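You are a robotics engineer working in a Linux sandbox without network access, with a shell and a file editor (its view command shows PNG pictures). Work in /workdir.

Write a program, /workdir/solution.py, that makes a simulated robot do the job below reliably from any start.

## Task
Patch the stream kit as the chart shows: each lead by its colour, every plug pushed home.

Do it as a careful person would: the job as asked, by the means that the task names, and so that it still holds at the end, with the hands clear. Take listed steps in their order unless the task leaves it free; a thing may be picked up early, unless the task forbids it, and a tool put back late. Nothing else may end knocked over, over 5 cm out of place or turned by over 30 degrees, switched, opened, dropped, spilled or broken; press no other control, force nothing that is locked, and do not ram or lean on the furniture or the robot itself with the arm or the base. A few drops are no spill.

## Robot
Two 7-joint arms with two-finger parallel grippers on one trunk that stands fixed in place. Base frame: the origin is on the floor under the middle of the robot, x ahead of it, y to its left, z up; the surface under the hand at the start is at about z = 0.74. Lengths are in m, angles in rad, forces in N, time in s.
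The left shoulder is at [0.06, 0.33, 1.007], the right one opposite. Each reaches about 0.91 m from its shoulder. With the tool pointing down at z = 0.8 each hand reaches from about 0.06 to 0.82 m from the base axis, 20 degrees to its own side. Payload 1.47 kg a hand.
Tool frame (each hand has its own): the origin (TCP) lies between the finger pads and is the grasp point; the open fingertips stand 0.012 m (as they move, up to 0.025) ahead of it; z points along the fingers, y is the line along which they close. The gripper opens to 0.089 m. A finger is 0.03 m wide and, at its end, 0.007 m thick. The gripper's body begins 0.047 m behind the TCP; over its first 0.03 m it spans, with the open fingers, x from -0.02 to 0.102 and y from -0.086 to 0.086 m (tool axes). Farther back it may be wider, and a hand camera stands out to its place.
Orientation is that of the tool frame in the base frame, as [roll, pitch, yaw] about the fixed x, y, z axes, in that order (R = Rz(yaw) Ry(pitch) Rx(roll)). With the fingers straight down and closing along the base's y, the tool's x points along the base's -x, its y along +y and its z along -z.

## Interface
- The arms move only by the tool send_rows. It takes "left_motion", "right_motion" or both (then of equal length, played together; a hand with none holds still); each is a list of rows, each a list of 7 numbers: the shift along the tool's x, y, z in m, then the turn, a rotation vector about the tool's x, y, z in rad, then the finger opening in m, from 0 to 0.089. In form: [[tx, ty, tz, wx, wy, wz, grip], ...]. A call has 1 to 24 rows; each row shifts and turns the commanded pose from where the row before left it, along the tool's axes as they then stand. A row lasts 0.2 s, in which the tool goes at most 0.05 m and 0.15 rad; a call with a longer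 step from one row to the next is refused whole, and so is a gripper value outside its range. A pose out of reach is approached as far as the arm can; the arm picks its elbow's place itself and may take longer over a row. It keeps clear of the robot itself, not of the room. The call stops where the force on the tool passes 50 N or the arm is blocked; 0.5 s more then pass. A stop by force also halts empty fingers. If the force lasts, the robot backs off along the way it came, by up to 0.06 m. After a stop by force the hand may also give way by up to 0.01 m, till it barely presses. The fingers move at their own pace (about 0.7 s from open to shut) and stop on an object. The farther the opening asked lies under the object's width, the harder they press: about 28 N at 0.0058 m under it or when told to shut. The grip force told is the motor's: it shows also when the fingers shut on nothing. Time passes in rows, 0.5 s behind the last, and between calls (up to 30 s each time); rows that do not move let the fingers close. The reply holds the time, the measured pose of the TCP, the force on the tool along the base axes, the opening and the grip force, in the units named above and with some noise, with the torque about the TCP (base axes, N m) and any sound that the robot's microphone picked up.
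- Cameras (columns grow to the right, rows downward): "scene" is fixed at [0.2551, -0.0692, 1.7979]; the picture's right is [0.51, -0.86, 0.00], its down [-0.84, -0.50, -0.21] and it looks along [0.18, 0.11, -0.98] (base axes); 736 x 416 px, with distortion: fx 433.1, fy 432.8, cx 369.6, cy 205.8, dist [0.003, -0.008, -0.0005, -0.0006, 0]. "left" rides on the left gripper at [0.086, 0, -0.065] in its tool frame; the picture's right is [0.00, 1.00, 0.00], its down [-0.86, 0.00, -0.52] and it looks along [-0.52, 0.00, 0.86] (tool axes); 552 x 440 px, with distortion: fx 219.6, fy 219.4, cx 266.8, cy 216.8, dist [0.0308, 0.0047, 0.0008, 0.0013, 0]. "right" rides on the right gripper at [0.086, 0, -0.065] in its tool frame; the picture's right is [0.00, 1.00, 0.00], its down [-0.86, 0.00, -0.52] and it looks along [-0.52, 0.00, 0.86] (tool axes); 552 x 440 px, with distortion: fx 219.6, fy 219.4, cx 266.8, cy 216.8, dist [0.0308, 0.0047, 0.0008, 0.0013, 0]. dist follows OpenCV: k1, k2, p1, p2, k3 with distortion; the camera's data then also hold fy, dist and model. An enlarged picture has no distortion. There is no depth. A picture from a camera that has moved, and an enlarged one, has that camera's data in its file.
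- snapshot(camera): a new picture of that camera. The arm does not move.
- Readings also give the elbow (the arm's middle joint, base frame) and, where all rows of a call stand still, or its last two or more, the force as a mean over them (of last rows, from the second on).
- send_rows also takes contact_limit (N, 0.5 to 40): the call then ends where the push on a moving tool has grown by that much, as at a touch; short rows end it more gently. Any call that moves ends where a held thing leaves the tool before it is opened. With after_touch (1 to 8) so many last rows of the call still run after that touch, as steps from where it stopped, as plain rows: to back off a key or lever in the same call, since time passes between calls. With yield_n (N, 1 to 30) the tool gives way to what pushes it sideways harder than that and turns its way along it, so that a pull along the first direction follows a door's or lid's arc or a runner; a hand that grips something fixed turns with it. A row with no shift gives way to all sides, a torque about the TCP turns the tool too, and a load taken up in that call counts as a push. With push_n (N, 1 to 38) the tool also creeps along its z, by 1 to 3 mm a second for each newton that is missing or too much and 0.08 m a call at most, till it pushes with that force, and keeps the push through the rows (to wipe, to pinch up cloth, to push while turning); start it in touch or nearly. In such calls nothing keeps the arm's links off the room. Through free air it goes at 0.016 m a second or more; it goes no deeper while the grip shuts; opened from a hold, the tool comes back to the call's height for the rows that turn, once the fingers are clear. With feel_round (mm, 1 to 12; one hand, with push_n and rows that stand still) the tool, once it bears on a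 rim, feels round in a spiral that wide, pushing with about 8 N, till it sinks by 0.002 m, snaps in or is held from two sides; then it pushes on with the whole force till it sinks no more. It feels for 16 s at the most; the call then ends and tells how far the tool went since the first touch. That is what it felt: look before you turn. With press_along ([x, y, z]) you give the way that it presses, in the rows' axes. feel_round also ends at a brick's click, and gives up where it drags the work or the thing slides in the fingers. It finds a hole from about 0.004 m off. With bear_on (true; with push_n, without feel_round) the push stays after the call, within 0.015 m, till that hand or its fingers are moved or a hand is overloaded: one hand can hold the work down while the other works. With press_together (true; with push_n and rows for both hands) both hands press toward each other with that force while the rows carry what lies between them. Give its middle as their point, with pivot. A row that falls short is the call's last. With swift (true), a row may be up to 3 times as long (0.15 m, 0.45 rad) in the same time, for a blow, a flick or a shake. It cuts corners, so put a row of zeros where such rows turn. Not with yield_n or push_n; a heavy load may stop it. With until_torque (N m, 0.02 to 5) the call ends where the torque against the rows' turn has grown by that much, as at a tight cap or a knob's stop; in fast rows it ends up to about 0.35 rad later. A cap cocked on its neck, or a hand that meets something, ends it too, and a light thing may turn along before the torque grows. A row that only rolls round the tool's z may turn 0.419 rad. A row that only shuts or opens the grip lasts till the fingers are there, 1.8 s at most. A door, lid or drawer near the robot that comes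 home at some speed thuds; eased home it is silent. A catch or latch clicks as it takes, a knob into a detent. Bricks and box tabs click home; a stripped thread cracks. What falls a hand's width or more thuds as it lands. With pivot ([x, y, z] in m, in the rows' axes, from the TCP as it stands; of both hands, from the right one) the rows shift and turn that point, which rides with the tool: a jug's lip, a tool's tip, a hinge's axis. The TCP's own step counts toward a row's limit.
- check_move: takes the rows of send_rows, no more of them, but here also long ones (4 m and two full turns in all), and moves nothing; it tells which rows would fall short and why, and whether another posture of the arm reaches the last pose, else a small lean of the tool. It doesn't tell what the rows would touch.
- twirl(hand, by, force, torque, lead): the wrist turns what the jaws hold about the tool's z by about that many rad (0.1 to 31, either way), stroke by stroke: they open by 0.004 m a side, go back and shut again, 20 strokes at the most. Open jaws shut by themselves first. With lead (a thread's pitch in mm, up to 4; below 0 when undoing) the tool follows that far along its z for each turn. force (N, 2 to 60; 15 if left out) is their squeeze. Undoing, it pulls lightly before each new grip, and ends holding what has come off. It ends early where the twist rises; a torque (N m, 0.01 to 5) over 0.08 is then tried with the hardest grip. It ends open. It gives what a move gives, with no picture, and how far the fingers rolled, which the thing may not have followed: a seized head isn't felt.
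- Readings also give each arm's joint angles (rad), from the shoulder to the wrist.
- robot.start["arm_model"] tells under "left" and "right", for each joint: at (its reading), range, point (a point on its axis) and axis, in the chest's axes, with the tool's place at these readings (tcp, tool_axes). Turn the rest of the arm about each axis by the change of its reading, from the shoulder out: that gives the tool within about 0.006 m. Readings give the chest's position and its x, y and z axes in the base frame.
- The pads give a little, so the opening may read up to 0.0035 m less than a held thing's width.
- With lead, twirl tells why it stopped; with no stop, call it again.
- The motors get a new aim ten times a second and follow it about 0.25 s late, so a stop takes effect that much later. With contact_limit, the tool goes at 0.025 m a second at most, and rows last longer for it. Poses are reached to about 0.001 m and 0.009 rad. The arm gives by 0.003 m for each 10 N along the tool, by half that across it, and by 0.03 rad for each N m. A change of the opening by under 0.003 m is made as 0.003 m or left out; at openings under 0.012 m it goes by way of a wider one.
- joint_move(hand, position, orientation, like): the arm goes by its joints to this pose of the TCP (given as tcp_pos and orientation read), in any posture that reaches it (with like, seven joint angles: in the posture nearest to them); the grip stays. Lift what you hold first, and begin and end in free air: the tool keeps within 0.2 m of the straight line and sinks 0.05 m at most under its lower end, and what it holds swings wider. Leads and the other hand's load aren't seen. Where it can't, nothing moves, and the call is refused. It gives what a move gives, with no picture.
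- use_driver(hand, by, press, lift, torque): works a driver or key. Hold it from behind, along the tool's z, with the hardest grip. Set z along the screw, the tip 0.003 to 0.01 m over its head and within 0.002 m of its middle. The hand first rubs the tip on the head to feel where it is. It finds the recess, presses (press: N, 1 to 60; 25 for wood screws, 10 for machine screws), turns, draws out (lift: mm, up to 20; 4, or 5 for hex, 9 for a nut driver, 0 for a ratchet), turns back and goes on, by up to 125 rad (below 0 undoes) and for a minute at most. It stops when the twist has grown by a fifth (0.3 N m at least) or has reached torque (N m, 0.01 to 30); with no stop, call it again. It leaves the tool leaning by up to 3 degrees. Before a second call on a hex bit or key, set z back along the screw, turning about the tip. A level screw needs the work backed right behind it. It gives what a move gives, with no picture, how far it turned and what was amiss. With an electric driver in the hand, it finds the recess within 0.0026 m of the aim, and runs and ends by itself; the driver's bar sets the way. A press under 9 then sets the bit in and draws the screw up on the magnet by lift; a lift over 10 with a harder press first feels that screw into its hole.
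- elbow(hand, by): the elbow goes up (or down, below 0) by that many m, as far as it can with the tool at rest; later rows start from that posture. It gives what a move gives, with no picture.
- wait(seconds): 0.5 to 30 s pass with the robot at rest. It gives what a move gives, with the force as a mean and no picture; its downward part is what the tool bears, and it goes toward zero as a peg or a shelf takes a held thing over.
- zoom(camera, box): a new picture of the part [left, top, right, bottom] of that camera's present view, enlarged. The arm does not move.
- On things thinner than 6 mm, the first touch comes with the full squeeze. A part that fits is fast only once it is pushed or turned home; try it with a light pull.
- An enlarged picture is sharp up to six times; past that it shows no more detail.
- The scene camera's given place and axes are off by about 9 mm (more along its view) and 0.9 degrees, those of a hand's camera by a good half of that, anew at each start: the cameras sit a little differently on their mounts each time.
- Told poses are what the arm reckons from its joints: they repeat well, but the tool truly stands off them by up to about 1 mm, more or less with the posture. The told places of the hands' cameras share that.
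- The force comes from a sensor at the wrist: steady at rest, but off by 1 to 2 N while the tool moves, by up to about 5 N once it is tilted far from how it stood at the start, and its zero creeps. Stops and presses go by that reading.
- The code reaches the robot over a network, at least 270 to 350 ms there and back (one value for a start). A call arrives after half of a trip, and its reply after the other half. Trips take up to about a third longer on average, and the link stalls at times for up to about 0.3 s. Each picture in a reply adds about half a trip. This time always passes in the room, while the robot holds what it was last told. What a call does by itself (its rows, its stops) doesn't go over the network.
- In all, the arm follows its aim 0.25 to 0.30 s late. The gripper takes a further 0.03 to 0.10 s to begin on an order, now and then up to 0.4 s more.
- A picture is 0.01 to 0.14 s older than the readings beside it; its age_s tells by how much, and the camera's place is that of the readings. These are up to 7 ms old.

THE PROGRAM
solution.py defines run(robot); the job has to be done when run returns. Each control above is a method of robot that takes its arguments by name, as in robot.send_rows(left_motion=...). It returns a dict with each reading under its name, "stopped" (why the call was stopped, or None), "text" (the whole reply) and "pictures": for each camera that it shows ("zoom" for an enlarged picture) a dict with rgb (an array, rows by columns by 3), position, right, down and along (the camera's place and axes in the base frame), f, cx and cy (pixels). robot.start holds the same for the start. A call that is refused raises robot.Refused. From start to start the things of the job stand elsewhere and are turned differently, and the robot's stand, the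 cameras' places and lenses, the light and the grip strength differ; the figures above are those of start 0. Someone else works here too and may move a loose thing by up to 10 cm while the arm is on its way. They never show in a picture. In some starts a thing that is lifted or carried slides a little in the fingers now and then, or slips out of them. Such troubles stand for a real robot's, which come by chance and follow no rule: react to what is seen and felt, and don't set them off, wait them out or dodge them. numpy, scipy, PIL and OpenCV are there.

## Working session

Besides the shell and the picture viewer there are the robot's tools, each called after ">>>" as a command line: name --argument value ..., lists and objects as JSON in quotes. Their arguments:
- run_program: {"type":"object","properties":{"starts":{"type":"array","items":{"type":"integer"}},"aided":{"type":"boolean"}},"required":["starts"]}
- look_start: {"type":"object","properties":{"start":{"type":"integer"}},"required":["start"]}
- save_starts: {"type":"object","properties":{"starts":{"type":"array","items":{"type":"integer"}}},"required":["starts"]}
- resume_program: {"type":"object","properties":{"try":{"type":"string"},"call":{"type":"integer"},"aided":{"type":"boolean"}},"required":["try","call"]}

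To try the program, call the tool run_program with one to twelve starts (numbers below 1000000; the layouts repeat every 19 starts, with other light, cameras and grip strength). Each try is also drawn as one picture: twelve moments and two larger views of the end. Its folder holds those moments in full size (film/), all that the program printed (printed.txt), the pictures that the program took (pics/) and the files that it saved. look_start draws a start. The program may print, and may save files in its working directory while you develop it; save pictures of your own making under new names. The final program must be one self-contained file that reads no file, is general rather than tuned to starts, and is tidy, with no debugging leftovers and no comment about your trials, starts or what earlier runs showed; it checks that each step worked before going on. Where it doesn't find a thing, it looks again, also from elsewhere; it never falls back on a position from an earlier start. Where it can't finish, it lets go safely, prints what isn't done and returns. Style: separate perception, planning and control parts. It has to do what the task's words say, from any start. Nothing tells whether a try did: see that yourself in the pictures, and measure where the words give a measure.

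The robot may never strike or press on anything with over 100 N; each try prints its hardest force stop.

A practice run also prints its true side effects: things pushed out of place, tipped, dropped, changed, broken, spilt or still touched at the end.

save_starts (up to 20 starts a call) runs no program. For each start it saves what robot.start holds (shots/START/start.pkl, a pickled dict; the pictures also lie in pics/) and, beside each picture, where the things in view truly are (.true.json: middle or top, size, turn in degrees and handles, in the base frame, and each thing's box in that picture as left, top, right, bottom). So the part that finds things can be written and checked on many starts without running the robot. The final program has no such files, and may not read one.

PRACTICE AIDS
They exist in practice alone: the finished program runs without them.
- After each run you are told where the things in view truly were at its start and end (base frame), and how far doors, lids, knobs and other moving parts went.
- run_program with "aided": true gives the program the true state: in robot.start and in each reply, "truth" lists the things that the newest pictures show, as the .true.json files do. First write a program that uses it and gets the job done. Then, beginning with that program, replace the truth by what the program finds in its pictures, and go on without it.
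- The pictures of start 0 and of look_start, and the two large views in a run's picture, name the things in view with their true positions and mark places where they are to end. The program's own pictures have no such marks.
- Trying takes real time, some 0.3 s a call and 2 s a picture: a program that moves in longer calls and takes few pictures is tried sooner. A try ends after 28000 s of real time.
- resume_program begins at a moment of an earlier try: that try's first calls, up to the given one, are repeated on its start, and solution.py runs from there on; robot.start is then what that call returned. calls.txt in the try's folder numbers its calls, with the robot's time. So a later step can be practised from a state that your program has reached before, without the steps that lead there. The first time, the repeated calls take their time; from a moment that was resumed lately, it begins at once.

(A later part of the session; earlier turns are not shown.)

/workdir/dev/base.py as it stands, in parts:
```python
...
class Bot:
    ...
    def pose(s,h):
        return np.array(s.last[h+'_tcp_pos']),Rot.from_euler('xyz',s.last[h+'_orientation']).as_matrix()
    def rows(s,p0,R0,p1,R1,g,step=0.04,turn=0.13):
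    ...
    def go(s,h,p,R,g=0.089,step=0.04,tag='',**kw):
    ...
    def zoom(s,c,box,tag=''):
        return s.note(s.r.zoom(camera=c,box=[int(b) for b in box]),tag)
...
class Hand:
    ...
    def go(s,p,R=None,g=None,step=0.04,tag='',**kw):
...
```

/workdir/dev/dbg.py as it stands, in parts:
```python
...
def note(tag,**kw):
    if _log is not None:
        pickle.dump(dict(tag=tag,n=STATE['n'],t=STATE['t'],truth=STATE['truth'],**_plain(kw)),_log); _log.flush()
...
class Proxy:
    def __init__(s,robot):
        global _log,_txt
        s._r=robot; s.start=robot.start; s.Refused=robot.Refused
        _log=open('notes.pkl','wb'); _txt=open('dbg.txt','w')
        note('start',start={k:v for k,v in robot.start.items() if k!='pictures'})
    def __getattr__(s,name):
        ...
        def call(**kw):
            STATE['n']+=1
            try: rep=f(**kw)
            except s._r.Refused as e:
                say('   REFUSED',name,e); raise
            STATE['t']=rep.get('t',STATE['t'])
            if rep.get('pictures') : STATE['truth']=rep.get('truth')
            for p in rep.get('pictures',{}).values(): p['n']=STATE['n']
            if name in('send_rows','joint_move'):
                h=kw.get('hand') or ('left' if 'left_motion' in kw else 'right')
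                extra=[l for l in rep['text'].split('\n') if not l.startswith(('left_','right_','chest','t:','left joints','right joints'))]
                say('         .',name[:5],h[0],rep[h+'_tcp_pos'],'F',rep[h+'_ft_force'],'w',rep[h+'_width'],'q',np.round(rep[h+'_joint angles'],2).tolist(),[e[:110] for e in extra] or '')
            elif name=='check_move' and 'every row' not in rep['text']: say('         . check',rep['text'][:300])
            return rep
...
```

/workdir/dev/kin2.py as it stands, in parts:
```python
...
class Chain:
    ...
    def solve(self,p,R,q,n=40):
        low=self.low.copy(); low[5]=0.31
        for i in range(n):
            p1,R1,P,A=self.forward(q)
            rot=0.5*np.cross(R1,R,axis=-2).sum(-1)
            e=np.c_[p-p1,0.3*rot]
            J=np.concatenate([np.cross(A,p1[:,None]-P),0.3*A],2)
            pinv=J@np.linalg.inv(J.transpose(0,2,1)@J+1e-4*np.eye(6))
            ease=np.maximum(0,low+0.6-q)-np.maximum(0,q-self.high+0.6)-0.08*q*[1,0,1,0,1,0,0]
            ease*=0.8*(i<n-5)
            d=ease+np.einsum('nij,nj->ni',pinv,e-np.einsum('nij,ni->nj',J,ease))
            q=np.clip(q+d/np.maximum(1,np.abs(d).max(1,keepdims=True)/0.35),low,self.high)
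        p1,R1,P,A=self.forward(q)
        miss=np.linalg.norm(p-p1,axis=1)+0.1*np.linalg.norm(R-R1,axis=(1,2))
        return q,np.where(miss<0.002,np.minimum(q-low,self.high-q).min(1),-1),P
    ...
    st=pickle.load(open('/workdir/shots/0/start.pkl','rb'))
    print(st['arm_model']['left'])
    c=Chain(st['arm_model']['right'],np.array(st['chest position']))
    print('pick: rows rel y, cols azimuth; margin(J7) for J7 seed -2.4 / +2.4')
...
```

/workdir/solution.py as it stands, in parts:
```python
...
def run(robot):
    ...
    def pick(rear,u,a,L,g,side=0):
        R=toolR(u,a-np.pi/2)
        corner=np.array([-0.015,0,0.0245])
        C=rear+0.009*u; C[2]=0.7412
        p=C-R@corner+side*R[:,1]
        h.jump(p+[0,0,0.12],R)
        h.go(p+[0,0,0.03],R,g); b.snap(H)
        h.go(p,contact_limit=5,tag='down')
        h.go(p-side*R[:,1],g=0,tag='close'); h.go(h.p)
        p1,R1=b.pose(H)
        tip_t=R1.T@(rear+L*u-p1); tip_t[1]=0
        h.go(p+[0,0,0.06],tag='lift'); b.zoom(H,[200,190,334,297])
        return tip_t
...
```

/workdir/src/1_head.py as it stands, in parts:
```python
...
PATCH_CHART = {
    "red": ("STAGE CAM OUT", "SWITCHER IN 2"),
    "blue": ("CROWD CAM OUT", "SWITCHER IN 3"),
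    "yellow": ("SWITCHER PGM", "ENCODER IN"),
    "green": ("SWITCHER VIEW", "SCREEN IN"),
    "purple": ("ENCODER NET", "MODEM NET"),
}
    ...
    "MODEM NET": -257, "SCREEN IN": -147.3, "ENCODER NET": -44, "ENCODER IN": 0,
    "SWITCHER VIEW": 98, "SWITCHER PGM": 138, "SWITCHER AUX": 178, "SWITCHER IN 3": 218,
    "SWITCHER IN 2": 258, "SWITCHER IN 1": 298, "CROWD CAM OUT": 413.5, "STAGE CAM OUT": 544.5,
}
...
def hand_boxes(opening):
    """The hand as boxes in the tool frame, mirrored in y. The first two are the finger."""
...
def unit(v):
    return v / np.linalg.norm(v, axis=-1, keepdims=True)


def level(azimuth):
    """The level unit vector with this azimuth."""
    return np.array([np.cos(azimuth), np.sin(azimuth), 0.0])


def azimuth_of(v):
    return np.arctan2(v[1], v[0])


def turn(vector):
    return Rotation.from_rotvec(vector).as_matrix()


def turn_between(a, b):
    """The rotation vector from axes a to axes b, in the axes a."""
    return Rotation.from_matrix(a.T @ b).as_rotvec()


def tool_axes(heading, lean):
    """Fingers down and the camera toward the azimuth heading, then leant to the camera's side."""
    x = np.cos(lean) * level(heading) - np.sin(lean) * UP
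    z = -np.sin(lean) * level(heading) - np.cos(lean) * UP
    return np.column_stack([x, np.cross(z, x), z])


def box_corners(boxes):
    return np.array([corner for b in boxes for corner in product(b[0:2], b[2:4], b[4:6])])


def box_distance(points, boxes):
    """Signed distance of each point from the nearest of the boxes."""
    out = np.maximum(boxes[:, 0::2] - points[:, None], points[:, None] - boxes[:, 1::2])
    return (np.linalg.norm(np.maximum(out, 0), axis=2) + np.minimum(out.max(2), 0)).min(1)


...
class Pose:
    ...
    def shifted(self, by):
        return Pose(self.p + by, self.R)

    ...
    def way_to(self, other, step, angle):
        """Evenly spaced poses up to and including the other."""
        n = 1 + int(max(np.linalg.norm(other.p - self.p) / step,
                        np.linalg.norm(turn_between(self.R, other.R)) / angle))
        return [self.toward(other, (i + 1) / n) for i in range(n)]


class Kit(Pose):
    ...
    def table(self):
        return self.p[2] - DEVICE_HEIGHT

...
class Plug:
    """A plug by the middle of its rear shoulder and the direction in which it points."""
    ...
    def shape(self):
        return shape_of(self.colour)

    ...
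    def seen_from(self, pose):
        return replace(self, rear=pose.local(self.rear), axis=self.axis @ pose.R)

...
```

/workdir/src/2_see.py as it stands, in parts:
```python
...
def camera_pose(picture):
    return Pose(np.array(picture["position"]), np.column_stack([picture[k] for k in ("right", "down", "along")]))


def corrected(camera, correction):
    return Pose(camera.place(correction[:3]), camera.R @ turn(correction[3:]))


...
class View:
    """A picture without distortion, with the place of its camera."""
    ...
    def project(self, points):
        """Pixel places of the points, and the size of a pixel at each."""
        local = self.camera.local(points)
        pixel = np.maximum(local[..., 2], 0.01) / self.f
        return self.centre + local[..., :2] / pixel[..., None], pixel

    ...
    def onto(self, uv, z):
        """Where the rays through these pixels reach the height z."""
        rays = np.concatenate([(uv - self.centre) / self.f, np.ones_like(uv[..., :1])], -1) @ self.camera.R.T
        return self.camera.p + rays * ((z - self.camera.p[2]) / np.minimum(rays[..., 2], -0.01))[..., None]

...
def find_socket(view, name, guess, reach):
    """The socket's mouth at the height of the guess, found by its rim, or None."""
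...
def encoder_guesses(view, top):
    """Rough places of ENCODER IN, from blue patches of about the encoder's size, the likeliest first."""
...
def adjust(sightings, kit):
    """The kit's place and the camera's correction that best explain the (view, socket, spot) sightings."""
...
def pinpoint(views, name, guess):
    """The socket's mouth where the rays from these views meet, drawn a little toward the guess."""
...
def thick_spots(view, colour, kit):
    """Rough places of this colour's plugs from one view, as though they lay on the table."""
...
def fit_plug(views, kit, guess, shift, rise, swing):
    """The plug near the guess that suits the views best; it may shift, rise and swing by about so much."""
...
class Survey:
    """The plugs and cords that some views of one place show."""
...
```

```bash
cd /workdir/src; cat > 3_hold.py <<'E'
# ---- The plug in the fingers ----

def held_edges(shape, nose_width):
    """Edges of a held plug as pairs of close places (along, across, toward the camera), in groups."""
    def line(a, b, n):
        a, b = np.array(a, float), np.array(b, float)
        places = np.linspace(a, b, n)
        return np.stack([places, places + 0.2 * unit(b - a)], 1)

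    def arc(s, radius, span, n):
        angles = np.linspace(-span, span, n)[:, None] * DEG + [0, 0.03]
        return np.stack([np.full_like(angles, s), radius * np.sin(angles), radius * np.cos(angles)], -1)

    if shape.keyed:
        w, t = nose_width / MM / 2, (8 + 11.7 - nose_width / MM) / 2
        groups = [line((5, side, 6.0), (26, side, 6.0), 10) for side in (-7.45, 7.45)]
        groups += [line((34, side, t), (40, side, t), 7) for side in (-w, w)]
        groups += [line((29.6, -4, 6.7), (29.6, 4, 6.7), 9), line((43, 2.2 - w, t - 1.8), (43, w - 2.2, t - 1.8), 7)]
    else:
        groups = [line((4, side, 0.45), (23, side, 0.45), 10) for side in (-7.49, 7.49)]
        groups += [line((35, side, 0), (57, side, 0), 10) for side in (-3.175, 3.175)]
        groups += [arc(24, 7.5, 50, 9), arc(30, 7.4, 50, 9), arc(60, 1.9, 45, 7)]
    return np.concatenate(groups) * MM


def edge_places(view, plug, hand, edges):
    """Pixel places and normals of the edges of a plug, given in the frame of this hand."""
    across = unit(np.array([0, 1, 0]) - plug.axis[1] * plug.axis)
    frame = np.array([plug.axis, across, np.cross(across, plug.axis)])
    uv = view.project(hand.place(plug.rear + edges @ frame))[0]
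    return uv[:, 0], unit(uv[:, 1] - uv[:, 0])[:, ::-1] * [1, -1]


E
cat > 4_plan.py <<'E'
# ======================================================================================
# Planning
# ======================================================================================

RELEASE_OPENING = 22 * MM
HOVER = 8 * MM


class Chain:
    """An arm's kinematics, for many postures at once."""

    def __init__(self, model, chest):
        self.at = np.array(model["at"])
        self.low, self.high = np.array(model["range"]).T
        self.low[5] = 0.31  # the arm keeps its wrist bent
        points = chest.place(np.array([*model["point"], model["tcp"]]))
        self.shoulder, self.links = points[0], np.diff(points, axis=0)
        self.axes = unit(np.array(model["axis"]) @ chest.R.T)
        self.tool = chest.R @ np.array(model["tool_axes"]).T
        self.skews = np.array([np.cross(np.eye(3), axis) for axis in self.axes])

    def forward(self, q):
        """Tool places, tool axes, joint places and joint axes."""
        angles = (q - self.at)[..., None, None]
        turns = np.eye(3) + np.sin(angles) * self.skews + (1 - np.cos(angles)) * (self.skews @ self.skews)
        p, R = np.tile(self.shoulder, (len(q), 1)), np.tile(np.eye(3), (len(q), 1, 1))
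        joints, axes = [], []
        for i, link in enumerate(self.links):
            joints.append(p)
            axes.append(R @ self.axes[i])
            R = R @ turns[:, i]
            p = p + R @ link
        return p, R @ self.tool, np.stack(joints, 1), np.stack(axes, 1)

    def solve(self, pose, q, rounds):
        """Postures for the pose, grown from q, and their room to the joint limits (below 0: none)."""
        for i in range(rounds):
            p, R, joints, axes = self.forward(q)
            error = np.c_[pose.p - p, 0.15 * np.cross(R, pose.R, axis=-2).sum(-1)]
            jacobian = np.concatenate([np.cross(axes, p[:, None] - joints), 0.3 * axes], 2)
            inverse = jacobian @ np.linalg.inv(jacobian.transpose(0, 2, 1) @ jacobian + 1e-4 * np.eye(6))
            ease = np.maximum(0, self.low + 0.5 - q) - np.maximum(0, q - self.high + 0.5)
            ease = (ease - 0.06 * q * [1, 0, 1, 0, 1, 0, 0]) * (i < rounds - 3)
            step = ease + np.einsum("nij,nj->ni", inverse, error - np.einsum("nij,ni->nj", jacobian, ease))
            q = np.clip(q + step / np.maximum(1, np.abs(step).max(1, keepdims=True) / 0.35), self.low, self.high)
        p, R, joints, _ = self.forward(q)
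        reached = np.linalg.norm(pose.p - p, axis=1) + 0.1 * np.linalg.norm(pose.R - R, axis=(1, 2)) < 3 * MM
        elbow_up = joints[:, 3, 2] > self.shoulder[2] + 0.03
        return q, np.where(reached & elbow_up, np.minimum(q - self.low, self.high - q).min(1), -1)

    def postures(self, pose, near):
        """Distinct postures for the pose; roomy ones and those like the near one come first."""
        bearing = azimuth_of(pose.p - self.shoulder) * self.axes[0, 2]
        seeds = [(bearing + swing, 0, -swing, 2.1, roll, 1.3, twist)
                 for swing, roll, twist in product((-0.8, 0.8), (-0.9, 0.9), (-2.4, -0.8, 0.8, 2.4))]
        q, room = self.solve(pose, np.array([near, *seeds]), 36)
        cost = strain(room) + 0.12 * np.abs(q - near).sum(1)
        kept = []
        for i in np.argsort(cost):
            if room[i] > 0.02 and all(np.abs(q[i] - other).max() > 0.5 for other in kept):
                kept.append(q[i])
        return np.array(kept).reshape(-1, 7)

    def follow(self, poses, q):
        """The least room to the joint limits along the poses, for each starting posture."""
        least = np.full(len(q), np.inf)
        for pose in poses:
            q, room = self.solve(pose, q, 9)
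            least = np.minimum(least, room)
        return least


def strain(room):
    """The cost of coming this near to a joint limit."""
    return np.where(room > 0.02, 12 * np.maximum(0, 0.35 - room) ** 2, np.inf)


class Bench:
    """What stands firm: table, devices, chart and the plugs that are home."""

    def __init__(self, kit, seated):
        self.kit = kit
        posts = [(-8, 8, SOCKET_Y[name] - 8, SOCKET_Y[name] + 8, 0, 42) for name in seated]
        self.solids = np.array(KIT_SOLIDS + posts) * MM
        chart_x = CHART_FOOT + CHART_LEAN * (CHART_TOP + DEVICE_HEIGHT)
        lines = [np.linspace((chart_x, -0.4, CHART_TOP), (chart_x, 0.8, CHART_TOP), 80)]
        for corners in box_corners(self.solids).reshape(-1, 8, 3):
            for a, b in ((0, 1), (2, 3), (4, 5), (6, 7), (1, 3), (3, 7), (7, 5), (5, 1)):
                count = 2 + int(np.linalg.norm(corners[a] - corners[b]) / (5 * MM))
                lines.append(np.linspace(corners[a], corners[b], count))
        self.edges = kit.place(np.concatenate(lines))

    def distance(self, points):
        """How far the points are from the devices, the seated plugs and the chart."""
        local = self.kit.local(points)
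        before_chart = CHART_FOOT + CHART_LEAN * (local[:, 2] + DEVICE_HEIGHT) - local[:, 0]
        return np.minimum(box_distance(local, self.solids), np.maximum(before_chart, local[:, 2] - CHART_TOP))

    def clearance(self, pose, opening):
        """How far the hand keeps from everything firm; the fingertips may come down to the table."""
        boxes = hand_boxes(opening)
        corners = box_corners(boxes)
        corners = pose.place(np.stack([corners, corners * [1, -1, 1]], 1).reshape(-1, 3))
        gaps = [self.distance(corners).min(), corners[32:, 2].min() - self.kit.table]
        near = self.edges[np.linalg.norm(self.edges - pose.place(-0.12 * UP), axis=1) < 0.2]
        return min(gaps + [hand_distance(pose, boxes, near).min(initial=1.0)])


def hand_distance(pose, boxes, points):
    local = pose.local(points)
    local[:, 1] = np.abs(local[:, 1])
    return box_distance(local, boxes)


def tightness(gap, wanted):
    """A cost that grows as a gap falls below the wanted one, and forbids a collision."""
    return np.inf if gap < 1 * MM else 1.5 * max(0, 1 - gap / wanted) ** 2


def viewpoint(target, back, side, distance, heading, mount):
    """The hand's pose that looks at the target from this far, above the fingers in the picture.

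    The camera stands off the vertical by the angle back along the heading and by side to its left.
    """
    offset = unit(UP + np.tan(back) * level(heading) + np.tan(side) * level(heading + 90 * DEG))
    R = tool_axes(heading, back - 11 * DEG)
    return Pose(target + distance * offset - R @ mount.p, R)


class Clutter:
    """The loose plugs and cords around one plug that is to be taken."""

    def __init__(self, survey, target):
        balls = [(plug.at(s), GRIP_RADIUS if s < GRIP_LENGTH - 4 * MM else 4 * MM)
                 for plug in survey.plugs if plug is not target for s in np.arange(4 * MM, plug.shape.length, 4 * MM)]
        self.balls = np.array([ball for ball, _ in balls]).reshape(-1, 3)
        self.radii = np.array([radius for _, radius in balls])
        cords = np.concatenate(list(survey.cords.values()))
        self.cords = cords[np.linalg.norm(cords - target.middle, axis=1) < 0.25]
        self.close = self.cords[np.linalg.norm(self.cords - target.middle, axis=1) < 0.07]

    def plug_gap(self, pose, boxes):
        return (hand_distance(pose, boxes, self.balls) - self.radii).min(initial=1.0)

    def cord_count(self, pose, boxes, cords):
        return np.sum(np.clip((CORD_RADIUS + 0.7 * MM - hand_distance(pose, boxes, cords)) / (2 * MM), 0, 1))

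    def finger_cost(self, entry, opening, shut):
        """For what the fingers land on, and what they sweep up as they close."""
        fingers, closed = hand_boxes(opening)[:2], hand_boxes(2 * GRIP_RADIUS + 3 * MM)[:1]
        way = [entry.shifted(lift * MM * UP) for lift in (0, 6, 14, 25)]
        gap = min(self.plug_gap(pose, fingers) for pose in way)
        landed = max(self.cord_count(pose, fingers, self.close) for pose in way)
        swept = self.cord_count(shut, closed, self.close)
        return (tightness(min(gap, self.plug_gap(shut, closed) + 2 * MM), 5 * MM)
                + 3 * np.tanh(landed / 4) + 1.5 * np.tanh(swept / 4))

    def body_cost(self, pose, opening):
        """For the cords that the rest of the hand presses down on its way."""
        body = hand_boxes(opening)[2:]
        if self.plug_gap(pose, body) < 0:
            return np.inf
        return sum(0.4 * np.tanh(self.cord_count(pose.shifted(lift * MM * UP), body, self.cords) / 8)
                   for lift in (0, 15, 35, 60))


@dataclass(frozen=True)
class Grasp:
    """The open fingers come down at entry, and close while the hand moves over to shut."""
    plug: Plug
    entry: Pose
    shut: Pose
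    opening: float
    cost: float

    @property
    def held(self):
        """The plug in the tool frame, once the fingers have centred it."""
        plug = self.plug.seen_from(self.shut)
        axis = unit(plug.axis * [1, 0, 1])
        return Plug(plug.colour, plug.at(7 * MM) * [1, 0, 1] - 7 * MM * axis, axis)

    def following(self, plug):
        """The same grasp on the plug where it lies now."""
        swing = turn((azimuth_of(plug.axis) - azimuth_of(self.plug.axis)) * UP)
        old, new = self.plug.at(7 * MM), plug.at(7 * MM) * [1, 1, 0] + self.plug.at(7 * MM) * UP
        entry, shut = (Pose(new + swing @ (pose.p - old), swing @ pose.R) for pose in (self.entry, self.shut))
        return replace(self, plug=plug, entry=entry, shut=shut)


def best_entry(plug, shut, bench, clutter, extra=0.0):
    """The cheapest opening and sideways offset with which the fingers can come down around the plug."""
    options = []
    for opening, offset, cost in [(33, 0, 0), (33, 4, 0.15), (33, -4, 0.15), (27, 0, 0.15), (27, 3, 0.4),
                                  (27, -3, 0.4), (22, 0, 0.6), (21, 1.5, 0.9), (21, -1.5, 0.9)]:
        entry, opening = shut.shifted(offset * MM * shut.R[:, 1]), opening * MM + extra
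        cost += tightness(bench.clearance(entry, opening), 6 * MM)
        if np.isfinite(cost):
            options.append(Grasp(plug, entry, shut, opening, cost + clutter.finger_cost(entry, opening, shut)))
    best = min(options, key=lambda grasp: grasp.cost, default=None)
    if best is not None:
        best = replace(best, cost=best.cost + clutter.body_cost(best.entry, best.opening))
    return best if best is not None and np.isfinite(best.cost) else None


def slanted_grasps(plug, bench, clutter):
    """Grasps from behind, with the hand slanting down, from which the plug can go into a socket."""
    rise = np.arcsin(plug.axis[2])
    for slant, skew in product(np.array([30, 37, 44, 52, 62]) * DEG, np.array([0, -15, 15]) * DEG):
        angle = slant + rise
        if not 22 * DEG < angle < 47 * DEG:
            continue
        R = tool_axes(azimuth_of(plug.axis) + skew, slant - 90 * DEG)
        toe = np.interp(angle, [30 * DEG, 45 * DEG], [25 * MM, 26.5 * MM])
        heel = plug.at(toe - 30 * MM * np.sin(angle)) - 5.8 * MM * unit(UP - plug.axis[2] * plug.axis)
        heel[2] = max(heel[2], bench.kit.table + 1.7 * MM)
        grasp = best_entry(plug, Pose(heel - R @ FINGER_HEEL, R), bench, clutter, abs(skew) * 20 * MM)
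        if grasp is not None:
            yield replace(grasp, cost=grasp.cost + 2.2 * abs(angle - 32 * DEG) + 3 * abs(skew))


def upright(held, heading, tip):
    """The hand's pose in which the held plug points straight down with its tip at this place."""
    R = tool_axes(heading, np.arctan2(held.axis[0], held.axis[2]))
    R = turn(np.cross(R @ held.axis, -UP)) @ R
    return Pose(tip - R @ held.tip, R)


def home_depth(shape):
    return shape.length - GRIP_LENGTH


def seatings(held, name, bench, nose_across=None):
    """The headings (with their costs) in which the hand can push the held plug home and let go.

    A keyed plug has its wide side along the row; nose_across tells whether it lies across the jaws.
    """
    if held.shape.keyed:
        headings = {90: 0, 270: 1} if not nose_across else {180: 0}
    else:
        headings = {115: 0, 95: 0.1, 135: 0.1, 155: 0.5, 180: 0.8, 210: 1.2, 245: 1.5}
    tip = bench.kit.socket(name) - home_depth(held.shape) * UP
    for heading, cost in headings.items():
        heading = heading * DEG + bench.kit.yaw
        home = upright(held, heading, tip)
        gap = min(bench.clearance(pose, RELEASE_OPENING) for pose in (home, backed_off(home), home.shifted(0.04 * UP)))
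        if gap > 0:
            yield heading, cost + tightness(gap + 1 * MM, 7 * MM)


def backed_off(pose):
    """Where the opened fingers have left an upright plug."""
    return pose.shifted(28 * MM * level(azimuth_of(pose.R[:, 0])) + 22 * MM * UP)


def carry_way(start, held, heading, name, bench):
    """Poses that bring the held plug from the start to just before and above its socket, or None."""
    socket = bench.kit.socket(name)
    before = upright(held, heading, socket + np.array([-50, 0, 35]) * MM)
    for out, up in ((0, 0), (0.05, 0), (0.04, 0.05), (0.09, 0.08)):
        way = [start.shifted(up * UP), before.shifted(np.array([-out, 0, up / 2])), before]
        steps = [pose for a, b in zip([start] + way, way) for pose in a.way_to(b, 0.04, 0.25)]
        if all(min(bench.clearance(pose, 2 * GRIP_RADIUS), bench.distance(pose.place(held.tip)[None])[0]) > 8 * MM
               for pose in steps[1:]):
            return way
    return None


@dataclass(frozen=True)
class Plan:
    side: str
    grasp: Grasp
    posture: np.ndarray
    heading: float
    cost: float


APPROACH = 0.12 * UP
LIFT = 0.06 * UP


def patch_plans(grasps, name, bench, chains, postures):
    """Ways to take a plug with one of the grasps and push it into the socket, the cheapest first."""
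    plans = []
    for grasp in sorted(grasps, key=lambda grasp: grasp.cost):
        if plans and grasp.cost > min(plan.cost for plan in plans) + 0.5:
            break
        held, lifted = grasp.held, grasp.shut.shifted(LIFT)
        tip = bench.kit.socket(name) - home_depth(held.shape) * UP
        routes = []
        for heading, cost in sorted(seatings(held, name, bench), key=lambda option: option[1])[:4]:
            way = carry_way(lifted, held, heading, name, bench)
            if way is not None:
                way = [grasp.shut, lifted, *way, upright(held, heading, tip)]
                routes.append((heading, cost, [p for a, b in zip(way, way[1:]) for p in a.way_to(b, 0.09, 0.4)]))
        for side, chain in chains.items() if routes else ():
            q = chain.postures(grasp.entry.shifted(APPROACH), postures[side])
            for heading, cost, steps in routes if len(q) else ():
                costs = grasp.cost + cost + strain(chain.follow([grasp.shut, *steps], q))
                costs += 0.8 * np.abs(grasp.shut.p[1] + tip[1] - 2 * chain.shoulder[1])
                if np.isfinite(costs.min()):
                    plans.append(Plan(side, grasp, q[costs.argmin()], heading, costs.min()))
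    return sorted(plans, key=lambda plan: plan.cost)


E
cat > 5_ctrl.py <<'E'
# ======================================================================================
# Control
# ======================================================================================

PICTURE = np.array([552, 440])
FINGER_ROW = 243  # the fingers reach up to this row of a hand camera's picture
TRAVEL_OPENING = 30 * MM


class Setback(Exception):
    """A step did not work out; the job goes on from a fresh look."""


class Arm:
    """One arm with its gripper and camera."""

    def __init__(self, robot, side, readings):
        self.robot, self.side, self.readings = robot, side, readings
        start = robot.start
        self.chain = Chain(start["arm_model"][side], Pose(np.array(start["chest position"]),
                                                          np.array(start["chest axes"]).T))
        picture = start["pictures"][side]
        camera = camera_pose(picture)
        self.mount = Pose(self.pose.local(camera.p), self.pose.R.T @ camera.R)
        self.f, self.centre = picture["f"], np.array([picture["cx"], picture["cy"]])
        self.correction = np.zeros(6)
        self.opening = TRAVEL_OPENING
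        self.snapped = False
        self.kit = None

    def _read(self, name):
        return np.array(self.readings[f"{self.side}_{name}"])

    @property
    def pose(self):
        return Pose(self._read("tcp_pos"), Rotation.from_euler("xyz", self._read("orientation")).as_matrix())

    @property
    def joints(self):
        return self._read("joint angles")

    @property
    def force(self):
        return self._read("ft_force")

    @property
    def width(self):
        return float(self._read("width"))

    def _note(self, reply):
        self.readings.update(reply)
        self.snapped |= "snap" in reply["text"]
        return not reply["stopped"]

    def _rows(self, poses, step, angle):
        rows, last = [], self.pose
        for goal in poses:
            for pose in last.way_to(goal, step, angle):
                rows.append([*last.local(pose.p).tolist(), *turn_between(last.R, pose.R).tolist(), self.opening])
                last = pose
        return rows

    def move(self, *poses, opening=None, limit=None):
        """Go through the poses in straight lines. False if the move was stopped."""
        if opening is not None:
            self.opening = float(opening)
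        rows = self._rows(poses, 0.035, 0.12) + [[0.0] * 6 + [self.opening]]
        options = {"contact_limit": limit} if limit else {}
        return all(self._note(self.robot.send_rows(**{f"{self.side}_motion": rows[i:i + 24]}, **options))
                   for i in range(0, len(rows), 24))

    def shift(self, by, **options):
        return self.move(self.pose.shifted(by), **options)

    def settle(self, pose, tolerance, limit=None):
        """Move to the pose and correct what is left of the error."""
        for _ in range(3):
            if not self.move(pose, limit=limit):
                return False
            if np.linalg.norm(self.pose.p - pose.p) < tolerance:
                break
        return np.linalg.norm(self.pose.p - pose.p) < 4 * MM

    def grip(self, opening):
        self.opening = float(opening)
        self._note(self.robot.send_rows(**{f"{self.side}_motion": [[0.0] * 6 + [self.opening]] * 2}))

    def reaches(self, *poses):
        try:
            reply = self.robot.check_move(**{f"{self.side}_motion": self._rows(poses, 0.3, 0.9)})
        except self.robot.Refused:
            return False
        return "fall short" not in reply["text"]

    def swing_to(self, pose, posture):
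        """Go by the joints. False if the robot finds no way."""
        try:
            return self._note(self.robot.joint_move(
                hand=self.side, position=pose.p.tolist(), like=posture.tolist(),
                orientation=Rotation.from_matrix(pose.R).as_euler("xyz").tolist()))
        except self.robot.Refused:
            return False

    def look(self, target=None, width=305, above_fingers=True):
        """A picture that is this many of the camera's pixels wide, as nearly centred on the target as can be."""
        size = PICTURE * width / PICTURE[0]
        centre = PICTURE / 2
        if target is not None:
            local = corrected(self.mount, self.correction).local(self.pose.local(target))
            centre = self.centre + self.f * local[:2] / max(local[2], 0.01)
        limit = np.maximum([PICTURE[0], FINGER_ROW if above_fingers else PICTURE[1]], size)
        corner = np.clip(centre - size / 2, 0, limit - size)
        box = [int(v) for v in (*corner, *(corner + size))]
        picture = self.robot.zoom(camera=self.side, box=box)["pictures"]["zoom"]
        view = View(picture, self.correction)
        view.n = picture['n']  #D
        return view


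class Patcher:
    """The job, step by step."""

    def __init__(self, robot):
        readings = dict(robot.start)
        self.arms = {side: Arm(robot, side, readings) for side in ("right", "left")}
        self.colour_for = {name: colour for colour, names in PATCH_CHART.items() for name in names}
        self.order = sorted(self.colour_for, key=SOCKET_Y.get)
        self.seated = set()
        self.last_seen = {}
        self.active = None

    # ---- Getting about ----

    def bench(self, arm):
        return Bench(arm.kit, self.seated)

    def park(self, arm):
        outward = np.sign(arm.chain.shoulder[1])
        self.travel(arm, Pose(np.array([0.32, 0.56 * outward, 1.08]), tool_axes(90 * DEG, 0)))

    def use(self, side):
        """The arm of this side, with the other one out of its way."""
        if self.active not in (None, side):
            self.park(self.arms[self.active])
        self.active = side
        return self.arms[side]

    def swing_is_clear(self, arm, posture):
        if arm.kit is None:
            return np.abs(posture - arm.joints).max() < 1.0
        p, R, _, _ = arm.chain.forward(np.linspace(arm.joints, posture, 12))
        bench = self.bench(arm)
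        return (p[:, 2].min() > min(p[0, 2], p[-1, 2]) - 0.02
                and all(bench.clearance(Pose(*pose), arm.opening) > 15 * MM for pose in zip(p[1:-1], R[1:-1])))

    def travel(self, arm, pose, posture=None):
        """Bring the empty hand through free air to the pose."""
        def aloft(low):
            return Pose(np.array([min(low.p[0], 0.38), low.p[1], max(low.p[2], 1.04)]), low.R)

        if arm.pose.p[2] < 0.93:
            arm.shift((0.95 - arm.pose.p[2]) * UP)
        for goal in [posture] if posture is not None else arm.chain.postures(pose, arm.joints)[:3]:
            if not self.swing_is_clear(arm, goal):
                say('   detour')  #D
                arm.move(aloft(arm.pose))
                arm.swing_to(aloft(pose), goal)
            if arm.swing_to(pose, goal):
                return True
        return False

    def look_from(self, arm, target, back, side, distance, heading=90, width=305):
        """Go to a viewpoint (angles in degrees) and take a picture of the target; None if out of reach."""
        for further in (0, 0.04, 0.08, 0.14):
            pose = viewpoint(target, back * DEG, side * DEG, distance + further, heading * DEG, arm.mount)
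            if arm.kit is None or self.bench(arm).clearance(pose, arm.opening) > 0.025:
                return arm.look(target, width) if self.travel(arm, pose) else None
        return None

    # ---- Finding the kit ----

    def find_kit(self, arm):
        """A first, rough place of the kit: by the blue encoder, confirmed by the sockets beside it."""
        top = 0.74 + DEVICE_HEIGHT
        for x, y in ((0.52, -0.18), (0.52, -0.36), (0.52, 0.02), (0.42, -0.18), (0.62, -0.18), (0.52, 0.2)):
            view = self.look_from(arm, np.array([x, y, top]), 0, 14, 0.37)
            for guess in encoder_guesses(view, top) if view else ():
                close = self.look_from(arm, guess + [0, 0.04, 0], 0, 22, 0.28, width=190)
                spot = close and find_socket(close, "ENCODER IN", guess, 30 * MM)
                if spot is not None:
                    kit = Kit(spot, np.eye(3))
                    if find_socket(close, "SWITCHER VIEW", kit.socket("SWITCHER VIEW"), 14 * MM) is not None:
                        return kit
        raise Setback("the kit was not found")

    def calibrate(self, arm, kit, names):
        """Fix the camera's mounting and the kit's place together, from sockets seen from several sides."""
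        arm.kit, sightings = kit, []
        shots = [(0, 20, 0.27, 90), (35, 12, 0.23, 90), (-25, 12, 0.25, 90), (15, 15, 0.22, 130), (-10, 12, 0.24, 35),
                 (10, 10, 0.22, 90), (0, 25, 0.30, 110), (20, 20, 0.26, 70), (-15, 20, 0.26, 100)]
        for i, shot in enumerate(shots):
            view = self.look_from(arm, arm.kit.socket(names[i % len(names)]), *shot, width=170)
            for name in SOCKET_Y if view else ():
                spot = find_socket(view, name, arm.kit.socket(name), (18 if i < 3 else 12) * MM)
                if spot is not None:
                    sightings.append((view, name, spot))
            if i >= 5 and len({id(view) for view, _, _ in sightings}) >= 6:
                break
        if len({id(view) for view, _, _ in sightings}) < 4:
            raise Setback(f"the {arm.side} camera saw too few sockets")
        arm.kit, arm.correction, miss = adjust(sightings, kit)
        say('CAL', arm.side, arm.kit.p, arm.kit.yaw, arm.correction / MM, miss / MM, len(sightings))  #D
        note('cal', side=arm.side, kit=arm.kit, correction=arm.correction, sightings=sightings, start=kit)  #D

    def prepare(self):
        right, left = self.arms["right"], self.arms["left"]
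        for arm in (left, right):
            arm.grip(TRAVEL_OPENING)
        self.park(left)
        kit = self.find_kit(self.use("right"))
        self.calibrate(right, kit, ["SWITCHER PGM", "ENCODER NET", "SWITCHER AUX", "SWITCHER VIEW", "SWITCHER PGM",
                                    "SCREEN IN"])
        self.calibrate(self.use("left"), right.kit, ["SWITCHER IN 3", "SWITCHER IN 2", "SWITCHER IN 1",
                                                     "SWITCHER IN 3", "SWITCHER IN 2", "STAGE CAM OUT"])

    # ---- Finding a plug ----

    def looker(self, place):
        """The arm that looks at this place; the one at work keeps on while it can."""
        return self.use("left" if place[1] > {"right": 0.17, "left": -0.12}[self.active] else "right")

    def is_seated(self, kit, point):
        return any(np.linalg.norm(kit.socket(name) + 18 * MM * UP - point) < 25 * MM for name in self.seated)

    def loose_plugs(self, survey, kit, colour):
        return [plug for plug in survey.plugs if plug.colour == colour and not self.is_seated(kit, plug.middle)]

    def survey(self, place):
        arm = self.looker(place)
        place = np.array([place[0], place[1], arm.kit.table + 0.01])
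        views = [self.look_from(arm, place, back, side, 0.33, width=270) for back, side in ((14, -8), (0, 22), (-20, -8))]
        survey = Survey([view for view in views if view], arm.kit)
        for colour in COLOURS:
            plugs = self.loose_plugs(survey, arm.kit, colour)
            if plugs:
                self.last_seen[colour] = np.mean([plug.middle for plug in plugs], 0)
        say('SURVEY', place, [(p.colour, p.at(0.025).round(3).tolist(), round(azimuth_of(p.axis) / DEG), round(np.arcsin(p.axis[2]) / DEG), round(p.score, 2)) for p in survey.plugs])  #D
        note('survey', survey=survey, kit=arm.kit, place=place, seated=set(self.seated), side=arm.side)  #D
        return survey, arm.kit

    def surveys(self, colour):
        """Surveys that show a loose plug of this colour, with those plugs, searching along the table."""
        kit = self.arms["right"].kit
        middle = np.mean([kit.socket(name) for name in PATCH_CHART[colour]], 0) + [-0.13, 0.08, -DEVICE_HEIGHT]
        stations = [middle + [0, dy, 0] for dy in (0, 0.26, -0.26, 0.52, -0.52) if abs(middle[1] + dy) < 0.7]
        visited = []
        for station in [self.last_seen[colour]] * (colour in self.last_seen) + stations:
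            arm = self.looker(station)
            view = self.look_from(arm, station, 0, 0, 0.36)
            spots = thick_spots(view, colour, arm.kit) if view else []
            posts = np.array([arm.kit.socket(name) + 15 * MM * UP for name in self.seated]).reshape(-1, 3)
            if spots and len(posts):
                posts = view.onto(view.project(posts)[0], spots[0][2])
                spots = [spot for spot in spots if np.linalg.norm(posts - spot, axis=1).min() > 25 * MM]
            note('spots', view=view, colour=colour, spots=spots, kit=arm.kit)  #D
            for spot in spots:
                if all(np.linalg.norm(spot - other) > 0.08 for other in visited):
                    visited.append(np.mean([other for other in spots if np.linalg.norm(other - spot) < 0.1], 0))
                    survey, kit = self.survey(visited[-1] - [0, 0.025, 0])
                    plugs = self.loose_plugs(survey, kit, colour)
                    if plugs:
                        yield survey, kit, plugs

    # ---- Taking a plug ----

    def descend(self, arm, grasp):
        """From above: see that the plug still lies there, bring the fingers down and close them on it."""
        arm.move(grasp.entry.shifted(35 * MM * UP), opening=grasp.opening, limit=8)
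        view = arm.look(grasp.plug.middle, 170, above_fingers=False)
        plug = fit_plug([view], arm.kit, grasp.plug, 4 * MM, 0.01 * MM, 0.12)
        moved = np.linalg.norm(plug.middle - grasp.plug.middle)
        say('   relook', round(plug.score, 2), 'moved', (plug.middle - grasp.plug.middle) / MM, round((azimuth_of(plug.axis) - azimuth_of(grasp.plug.axis)) / DEG, 1))  #D
        note('relook', view=view, plug=plug, grasp=grasp, kit=arm.kit)  #D
        if plug.score < 0.6 * grasp.plug.score or moved > 12 * MM:
            raise Setback("the plug no longer lies where it was seen")
        grasp = grasp.following(plug)
        arm.move(grasp.entry.shifted(17 * MM * UP), limit=8)
        if not arm.move(grasp.entry, limit=4):
            if arm.pose.p[2] - grasp.entry.p[2] > 3 * MM:
                raise Setback("a finger landed on something")
            grasp = replace(grasp, shut=grasp.shut.shifted((arm.pose.p[2] + 0.7 * MM - grasp.shut.p[2]) * UP))
        arm.move(grasp.shut, opening=0)
        if abs(arm.width - 2 * GRIP_RADIUS) > 2 * MM:
            arm.grip(0)
        if abs(arm.width - 2 * GRIP_RADIUS) > 2 * MM:
            raise Setback("the fingers did not close on the plug")
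        return replace(grasp, shut=arm.pose)

    def take(self, arm, grasp):
        """Lift the plug; gives the grasp as it was made."""
        try:
            grasp = self.descend(arm, grasp)
        except Setback:
            arm.grip(grasp.opening)
            arm.shift(LIFT)
            raise
        note('shut', view=self.look_at_held(arm, grasp.held), held=grasp.held, hand=arm.pose, kit=arm.kit)  #D
        arm.move(grasp.shut.shifted(LIFT), limit=8)
        return grasp

    def look_at_held(self, arm, held):
        return arm.look(arm.pose.place(held.at(0.6 * held.shape.length)), 165, above_fingers=False)

    def put_back(self, arm, grasp):
        """Lay what the hand holds down again where it was taken."""
        arm.shift(0.04 * UP, limit=12)
        arm.move(grasp.shut.shifted(LIFT), limit=12)
        arm.move(grasp.shut.shifted(2 * MM * UP), limit=4)
        arm.grip(grasp.opening)
        arm.shift(LIFT)

    # ---- Plugging in ----

    def enter(self, arm, held, heading, socket):
        """Feel the tip into the socket's mouth; gives where the mouth proved to be."""
        ahead, aside = level(heading), level(heading + 90 * DEG)
        for a, b in ((0, 0), (1.6, 0), (-1.6, 0), (3.2, 0), (-3.2, 0), (0, 1.6), (0, -1.6), (4.8, 0), (-4.8, 0)):
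            mouth = socket + (a * ahead + b * aside) * MM
            arm.settle(upright(held, heading, mouth + 3 * MM * UP), 0.45 * MM, limit=6)
            goal = upright(held, heading, mouth - 6 * MM * UP)
            arm.move(goal, limit=3.5)
            say('   probe', a, b, (arm.pose.p - goal.p) / MM)  #D
            if arm.pose.p[2] - goal.p[2] < 2.5 * MM:
                return mouth + (arm.pose.p - goal.p) * [1, 1, 0]
            arm.shift(5 * MM * UP)
        raise Setback("the plug did not find the socket's mouth")

    def press_home(self, arm, home, rest):
        """Push straight down in small steps until the plug snaps in, then take the load off again."""
        give = home.R @ np.diag([0.15, 0.15, 0.3]) @ home.R.T * MM
        arm.snapped = False
        for _ in range(24):
            force, left = arm.force - rest, arm.pose.p[2] - home.p[2]
            say('   push', force, round(left / MM, 1), arm.snapped)  #D
            if force[2] > (22 if arm.snapped else 42):
                break
            more = min(np.clip(left / (0.4 * MM), 8, 24), 45 - force[2])
            if not arm.shift(-give @ (more * UP - 0.7 * force * [1, 1, 0])):
                break
        for _ in range(2):
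            arm.shift(give @ (arm.force - rest - 2 * UP))
        return arm.snapped

    def plug_in(self, arm, held, heading, name):
        bench = self.bench(arm)
        note('lifted', view=self.look_at_held(arm, held), held=held, hand=arm.pose, kit=arm.kit)  #D
        way = carry_way(arm.pose, held, heading, name, bench)
        if way is None or not arm.move(*way, limit=10):
            raise Setback("the plug could not be carried to its socket")
        socket = arm.kit.socket(name)
        views = [arm.look(socket, 100, above_fingers=False)]
        arm.move(upright(held, heading, socket + 25 * MM * UP), upright(held, heading, socket + HOVER * UP), limit=8)
        views.append(self.look_at_held(arm, held))
        socket, seen = pinpoint(views, name, socket)
        say('   socket off', (socket - arm.kit.socket(name)) / MM, seen)  #D
        note('hover', views=views, held=held, hand=arm.pose, kit=arm.kit, socket=socket, name=name)  #D
        rest = arm.force
        mouth = self.enter(arm, held, heading, socket)
        note('entered', held=held, hand=arm.pose, mouth=mouth, socket=socket, heading=heading)  #D
        home = self.press_home(arm, upright(held, heading, mouth - home_depth(held.shape) * UP), rest)
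        note('home', view=self.look_at_held(arm, held), held=held, hand=arm.pose, kit=arm.kit, socket=socket, name=name)  #D
        arm.grip(RELEASE_OPENING)
        arm.move(backed_off(arm.pose), limit=8)
        note('released', view=arm.look(socket + 20 * MM * UP, 140, above_fingers=False), kit=arm.kit, socket=socket, name=name, colour=held.colour)  #D
        arm.shift(0.05 * UP + 0.02 * level(heading), limit=10)
        return home

    def serve(self, name):
        """One attempt to get a plug of the right colour into the socket."""
        chains = {side: arm.chain for side, arm in self.arms.items()}
        for survey, kit, plugs in self.surveys(self.colour_for[name]):
            bench = Bench(kit, self.seated)
            grasps = [grasp for plug in plugs for grasp in slanted_grasps(plug, bench, Clutter(survey, plug))]
            plans = patch_plans(grasps, name, bench, chains, {side: arm.joints for side, arm in self.arms.items()})
            say('PLANS', len(grasps), len(plans))  #D
            for plan in plans[:4]:
                say('PLAN', plan.side, plan.grasp.plug.middle, 'open', plan.grasp.opening, 'angle', round(np.degrees(np.arcsin(plan.grasp.held.axis[0]))), 'heading', round(plan.heading / DEG), 'cost', round(plan.grasp.cost, 2), round(plan.cost, 2), plan.posture.round(2))  #D
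                arm, grasp = self.use(plan.side), plan.grasp
                if not self.travel(arm, grasp.entry.shifted(APPROACH), plan.posture):
                    continue
                lifted = grasp.shut.shifted(LIFT)
                if not arm.reaches(grasp.entry, lifted, *carry_way(lifted, grasp.held, plan.heading, name, bench),
                                   upright(grasp.held, plan.heading, kit.socket(name) - 0.03 * UP)):
                    continue
                grasp = self.take(arm, grasp)
                try:
                    if self.plug_in(arm, grasp.held, plan.heading, name):
                        self.seated.add(name)
                except Setback:
                    self.put_back(arm, grasp)
                    raise
                return
            break
        raise Setback("no plug could be taken")

    def run(self):
        self.prepare()
        for name in self.order:
            for _ in range(2):
                say('=====', name)  #D
                try:
                    self.serve(name)
                except Setback as setback:
                    print(f"{name}: {setback}")
                    say('SETBACK', setback)  #D
                if name in self.seated:
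                    break
        self.park(self.arms[self.active])
        print("not done:", [name for name in self.order if name not in self.seated])


def run(robot):
    robot = Proxy(robot)  #D
    Patcher(robot).run()
E
cat > ../dev/build.sh <<'E'
#!/bin/bash
cd /workdir
if [ "$1" = final ]; then cat src/[1-9]_*.py | grep -v '#D$' > solution.py; else cat src/[1-9]_*.py > solution.py; fi
cat src/[1-9]_*.py > dev/sol.py
python3 -c "import ast;ast.parse(open('/workdir/solution.py').read())" && wc -l solution.py
E
chmod +x ../dev/build.sh; ../dev/build.sh; cd ../dev; python3 -c "import sol"
```

```text
1285 solution.py
```

>>> run_program --starts '[0]' --aided true

```text
start 0: the program crashed; ended at 62 s after 40 calls; force stops 0; side effects: none; picture: runs/011_start0/film.png
truly, at the start (base frame, m): red lead middle [0.439, 0.171, 0.745]; red plug middle [0.478, 0.304, 0.747], turned -26.0 degrees; red plug middle [0.519, 0.283, 0.747], turned -24.0 degrees; blue lead middle [0.459, 0.162, 0.744]; blue plug middle [0.369, 0.271, 0.748], turned -57.0 degrees; blue plug middle [0.41, 0.288, 0.748], turned -62.0 degrees; yellow lead middle [0.381, -0.182, 0.744]; yellow plug middle [0.362, -0.045, 0.747], turned 180.0 degrees; yellow plug middle [0.407, -0.048, 0.747], turned 177.0 degrees; green lead middle [0.412, -0.257, 0.744]; green plug middle [0.461, -0.13, 0.748], turned 162.0 degrees; green plug middle [0.503, -0.152, 0.747], turned 3.0 degrees; purple lead middle [0.371, -0.319, 0.745]; purple plug middle [0.336, -0.197, 0.747], turned -6.0 degrees; purple plug middle [0.359, -0.191, 0.752], turned -100.0 degrees
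truly, at the end (base frame, m): red lead middle [0.439, 0.171, 0.745]; red plug middle [0.478, 0.304, 0.747], turned -26.0 degrees; red plug middle [0.519, 0.283, 0.747], turned -24.0 degrees; blue lead middle [0.459, 0.162, 0.744]; blue plug middle [0.369, 0.271, 0.748], turned -57.0 degrees; blue plug middle [0.41, 0.288, 0.748], turned -62.0 degrees; yellow lead middle [0.381, -0.182, 0.744]; yellow plug middle [0.362, -0.045, 0.747], turned 180.0 degrees; yellow plug middle [0.407, -0.048, 0.747], turned 177.0 degrees; green lead middle [0.412, -0.257, 0.744]; green plug middle [0.461, -0.13, 0.748], turned 162.0 degrees; green plug middle [0.503, -0.152, 0.747], turned 3.0 degrees; purple lead middle [0.371, -0.319, 0.745]; purple plug middle [0.336, -0.197, 0.747], turned -6.0 degrees; purple plug middle [0.359, -0.191, 0.752], turned -100.0 degrees; patch chart middle [0.829, 0.091, 0.873], turned -84.0 degrees
Traceback (most recent call last):
  File "solution.py", line 1285, in run
    Patcher(robot).run()
    ~~~~~~~~~~~~~~~~~~^^
  File "solution.py", line 1273, in run
    self.serve(name)
    ~~~~~~~~~~^^^^^^
  File "solution.py", line 1242, in serve
    for survey, kit, plugs in self.surveys(self.colour_for[name]):
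                              ~~~~~~~~~~~~^^^^^^^^^^^^^^^^^^^^^^^
  File "solution.py", line 1118, in surveys
    for station in [self.last_seen[colour]] * (colour in self.last_seen) + stations:
                    ~~~~~~~~~~~~~~^^^^^^^^
KeyError: 'purple'
```

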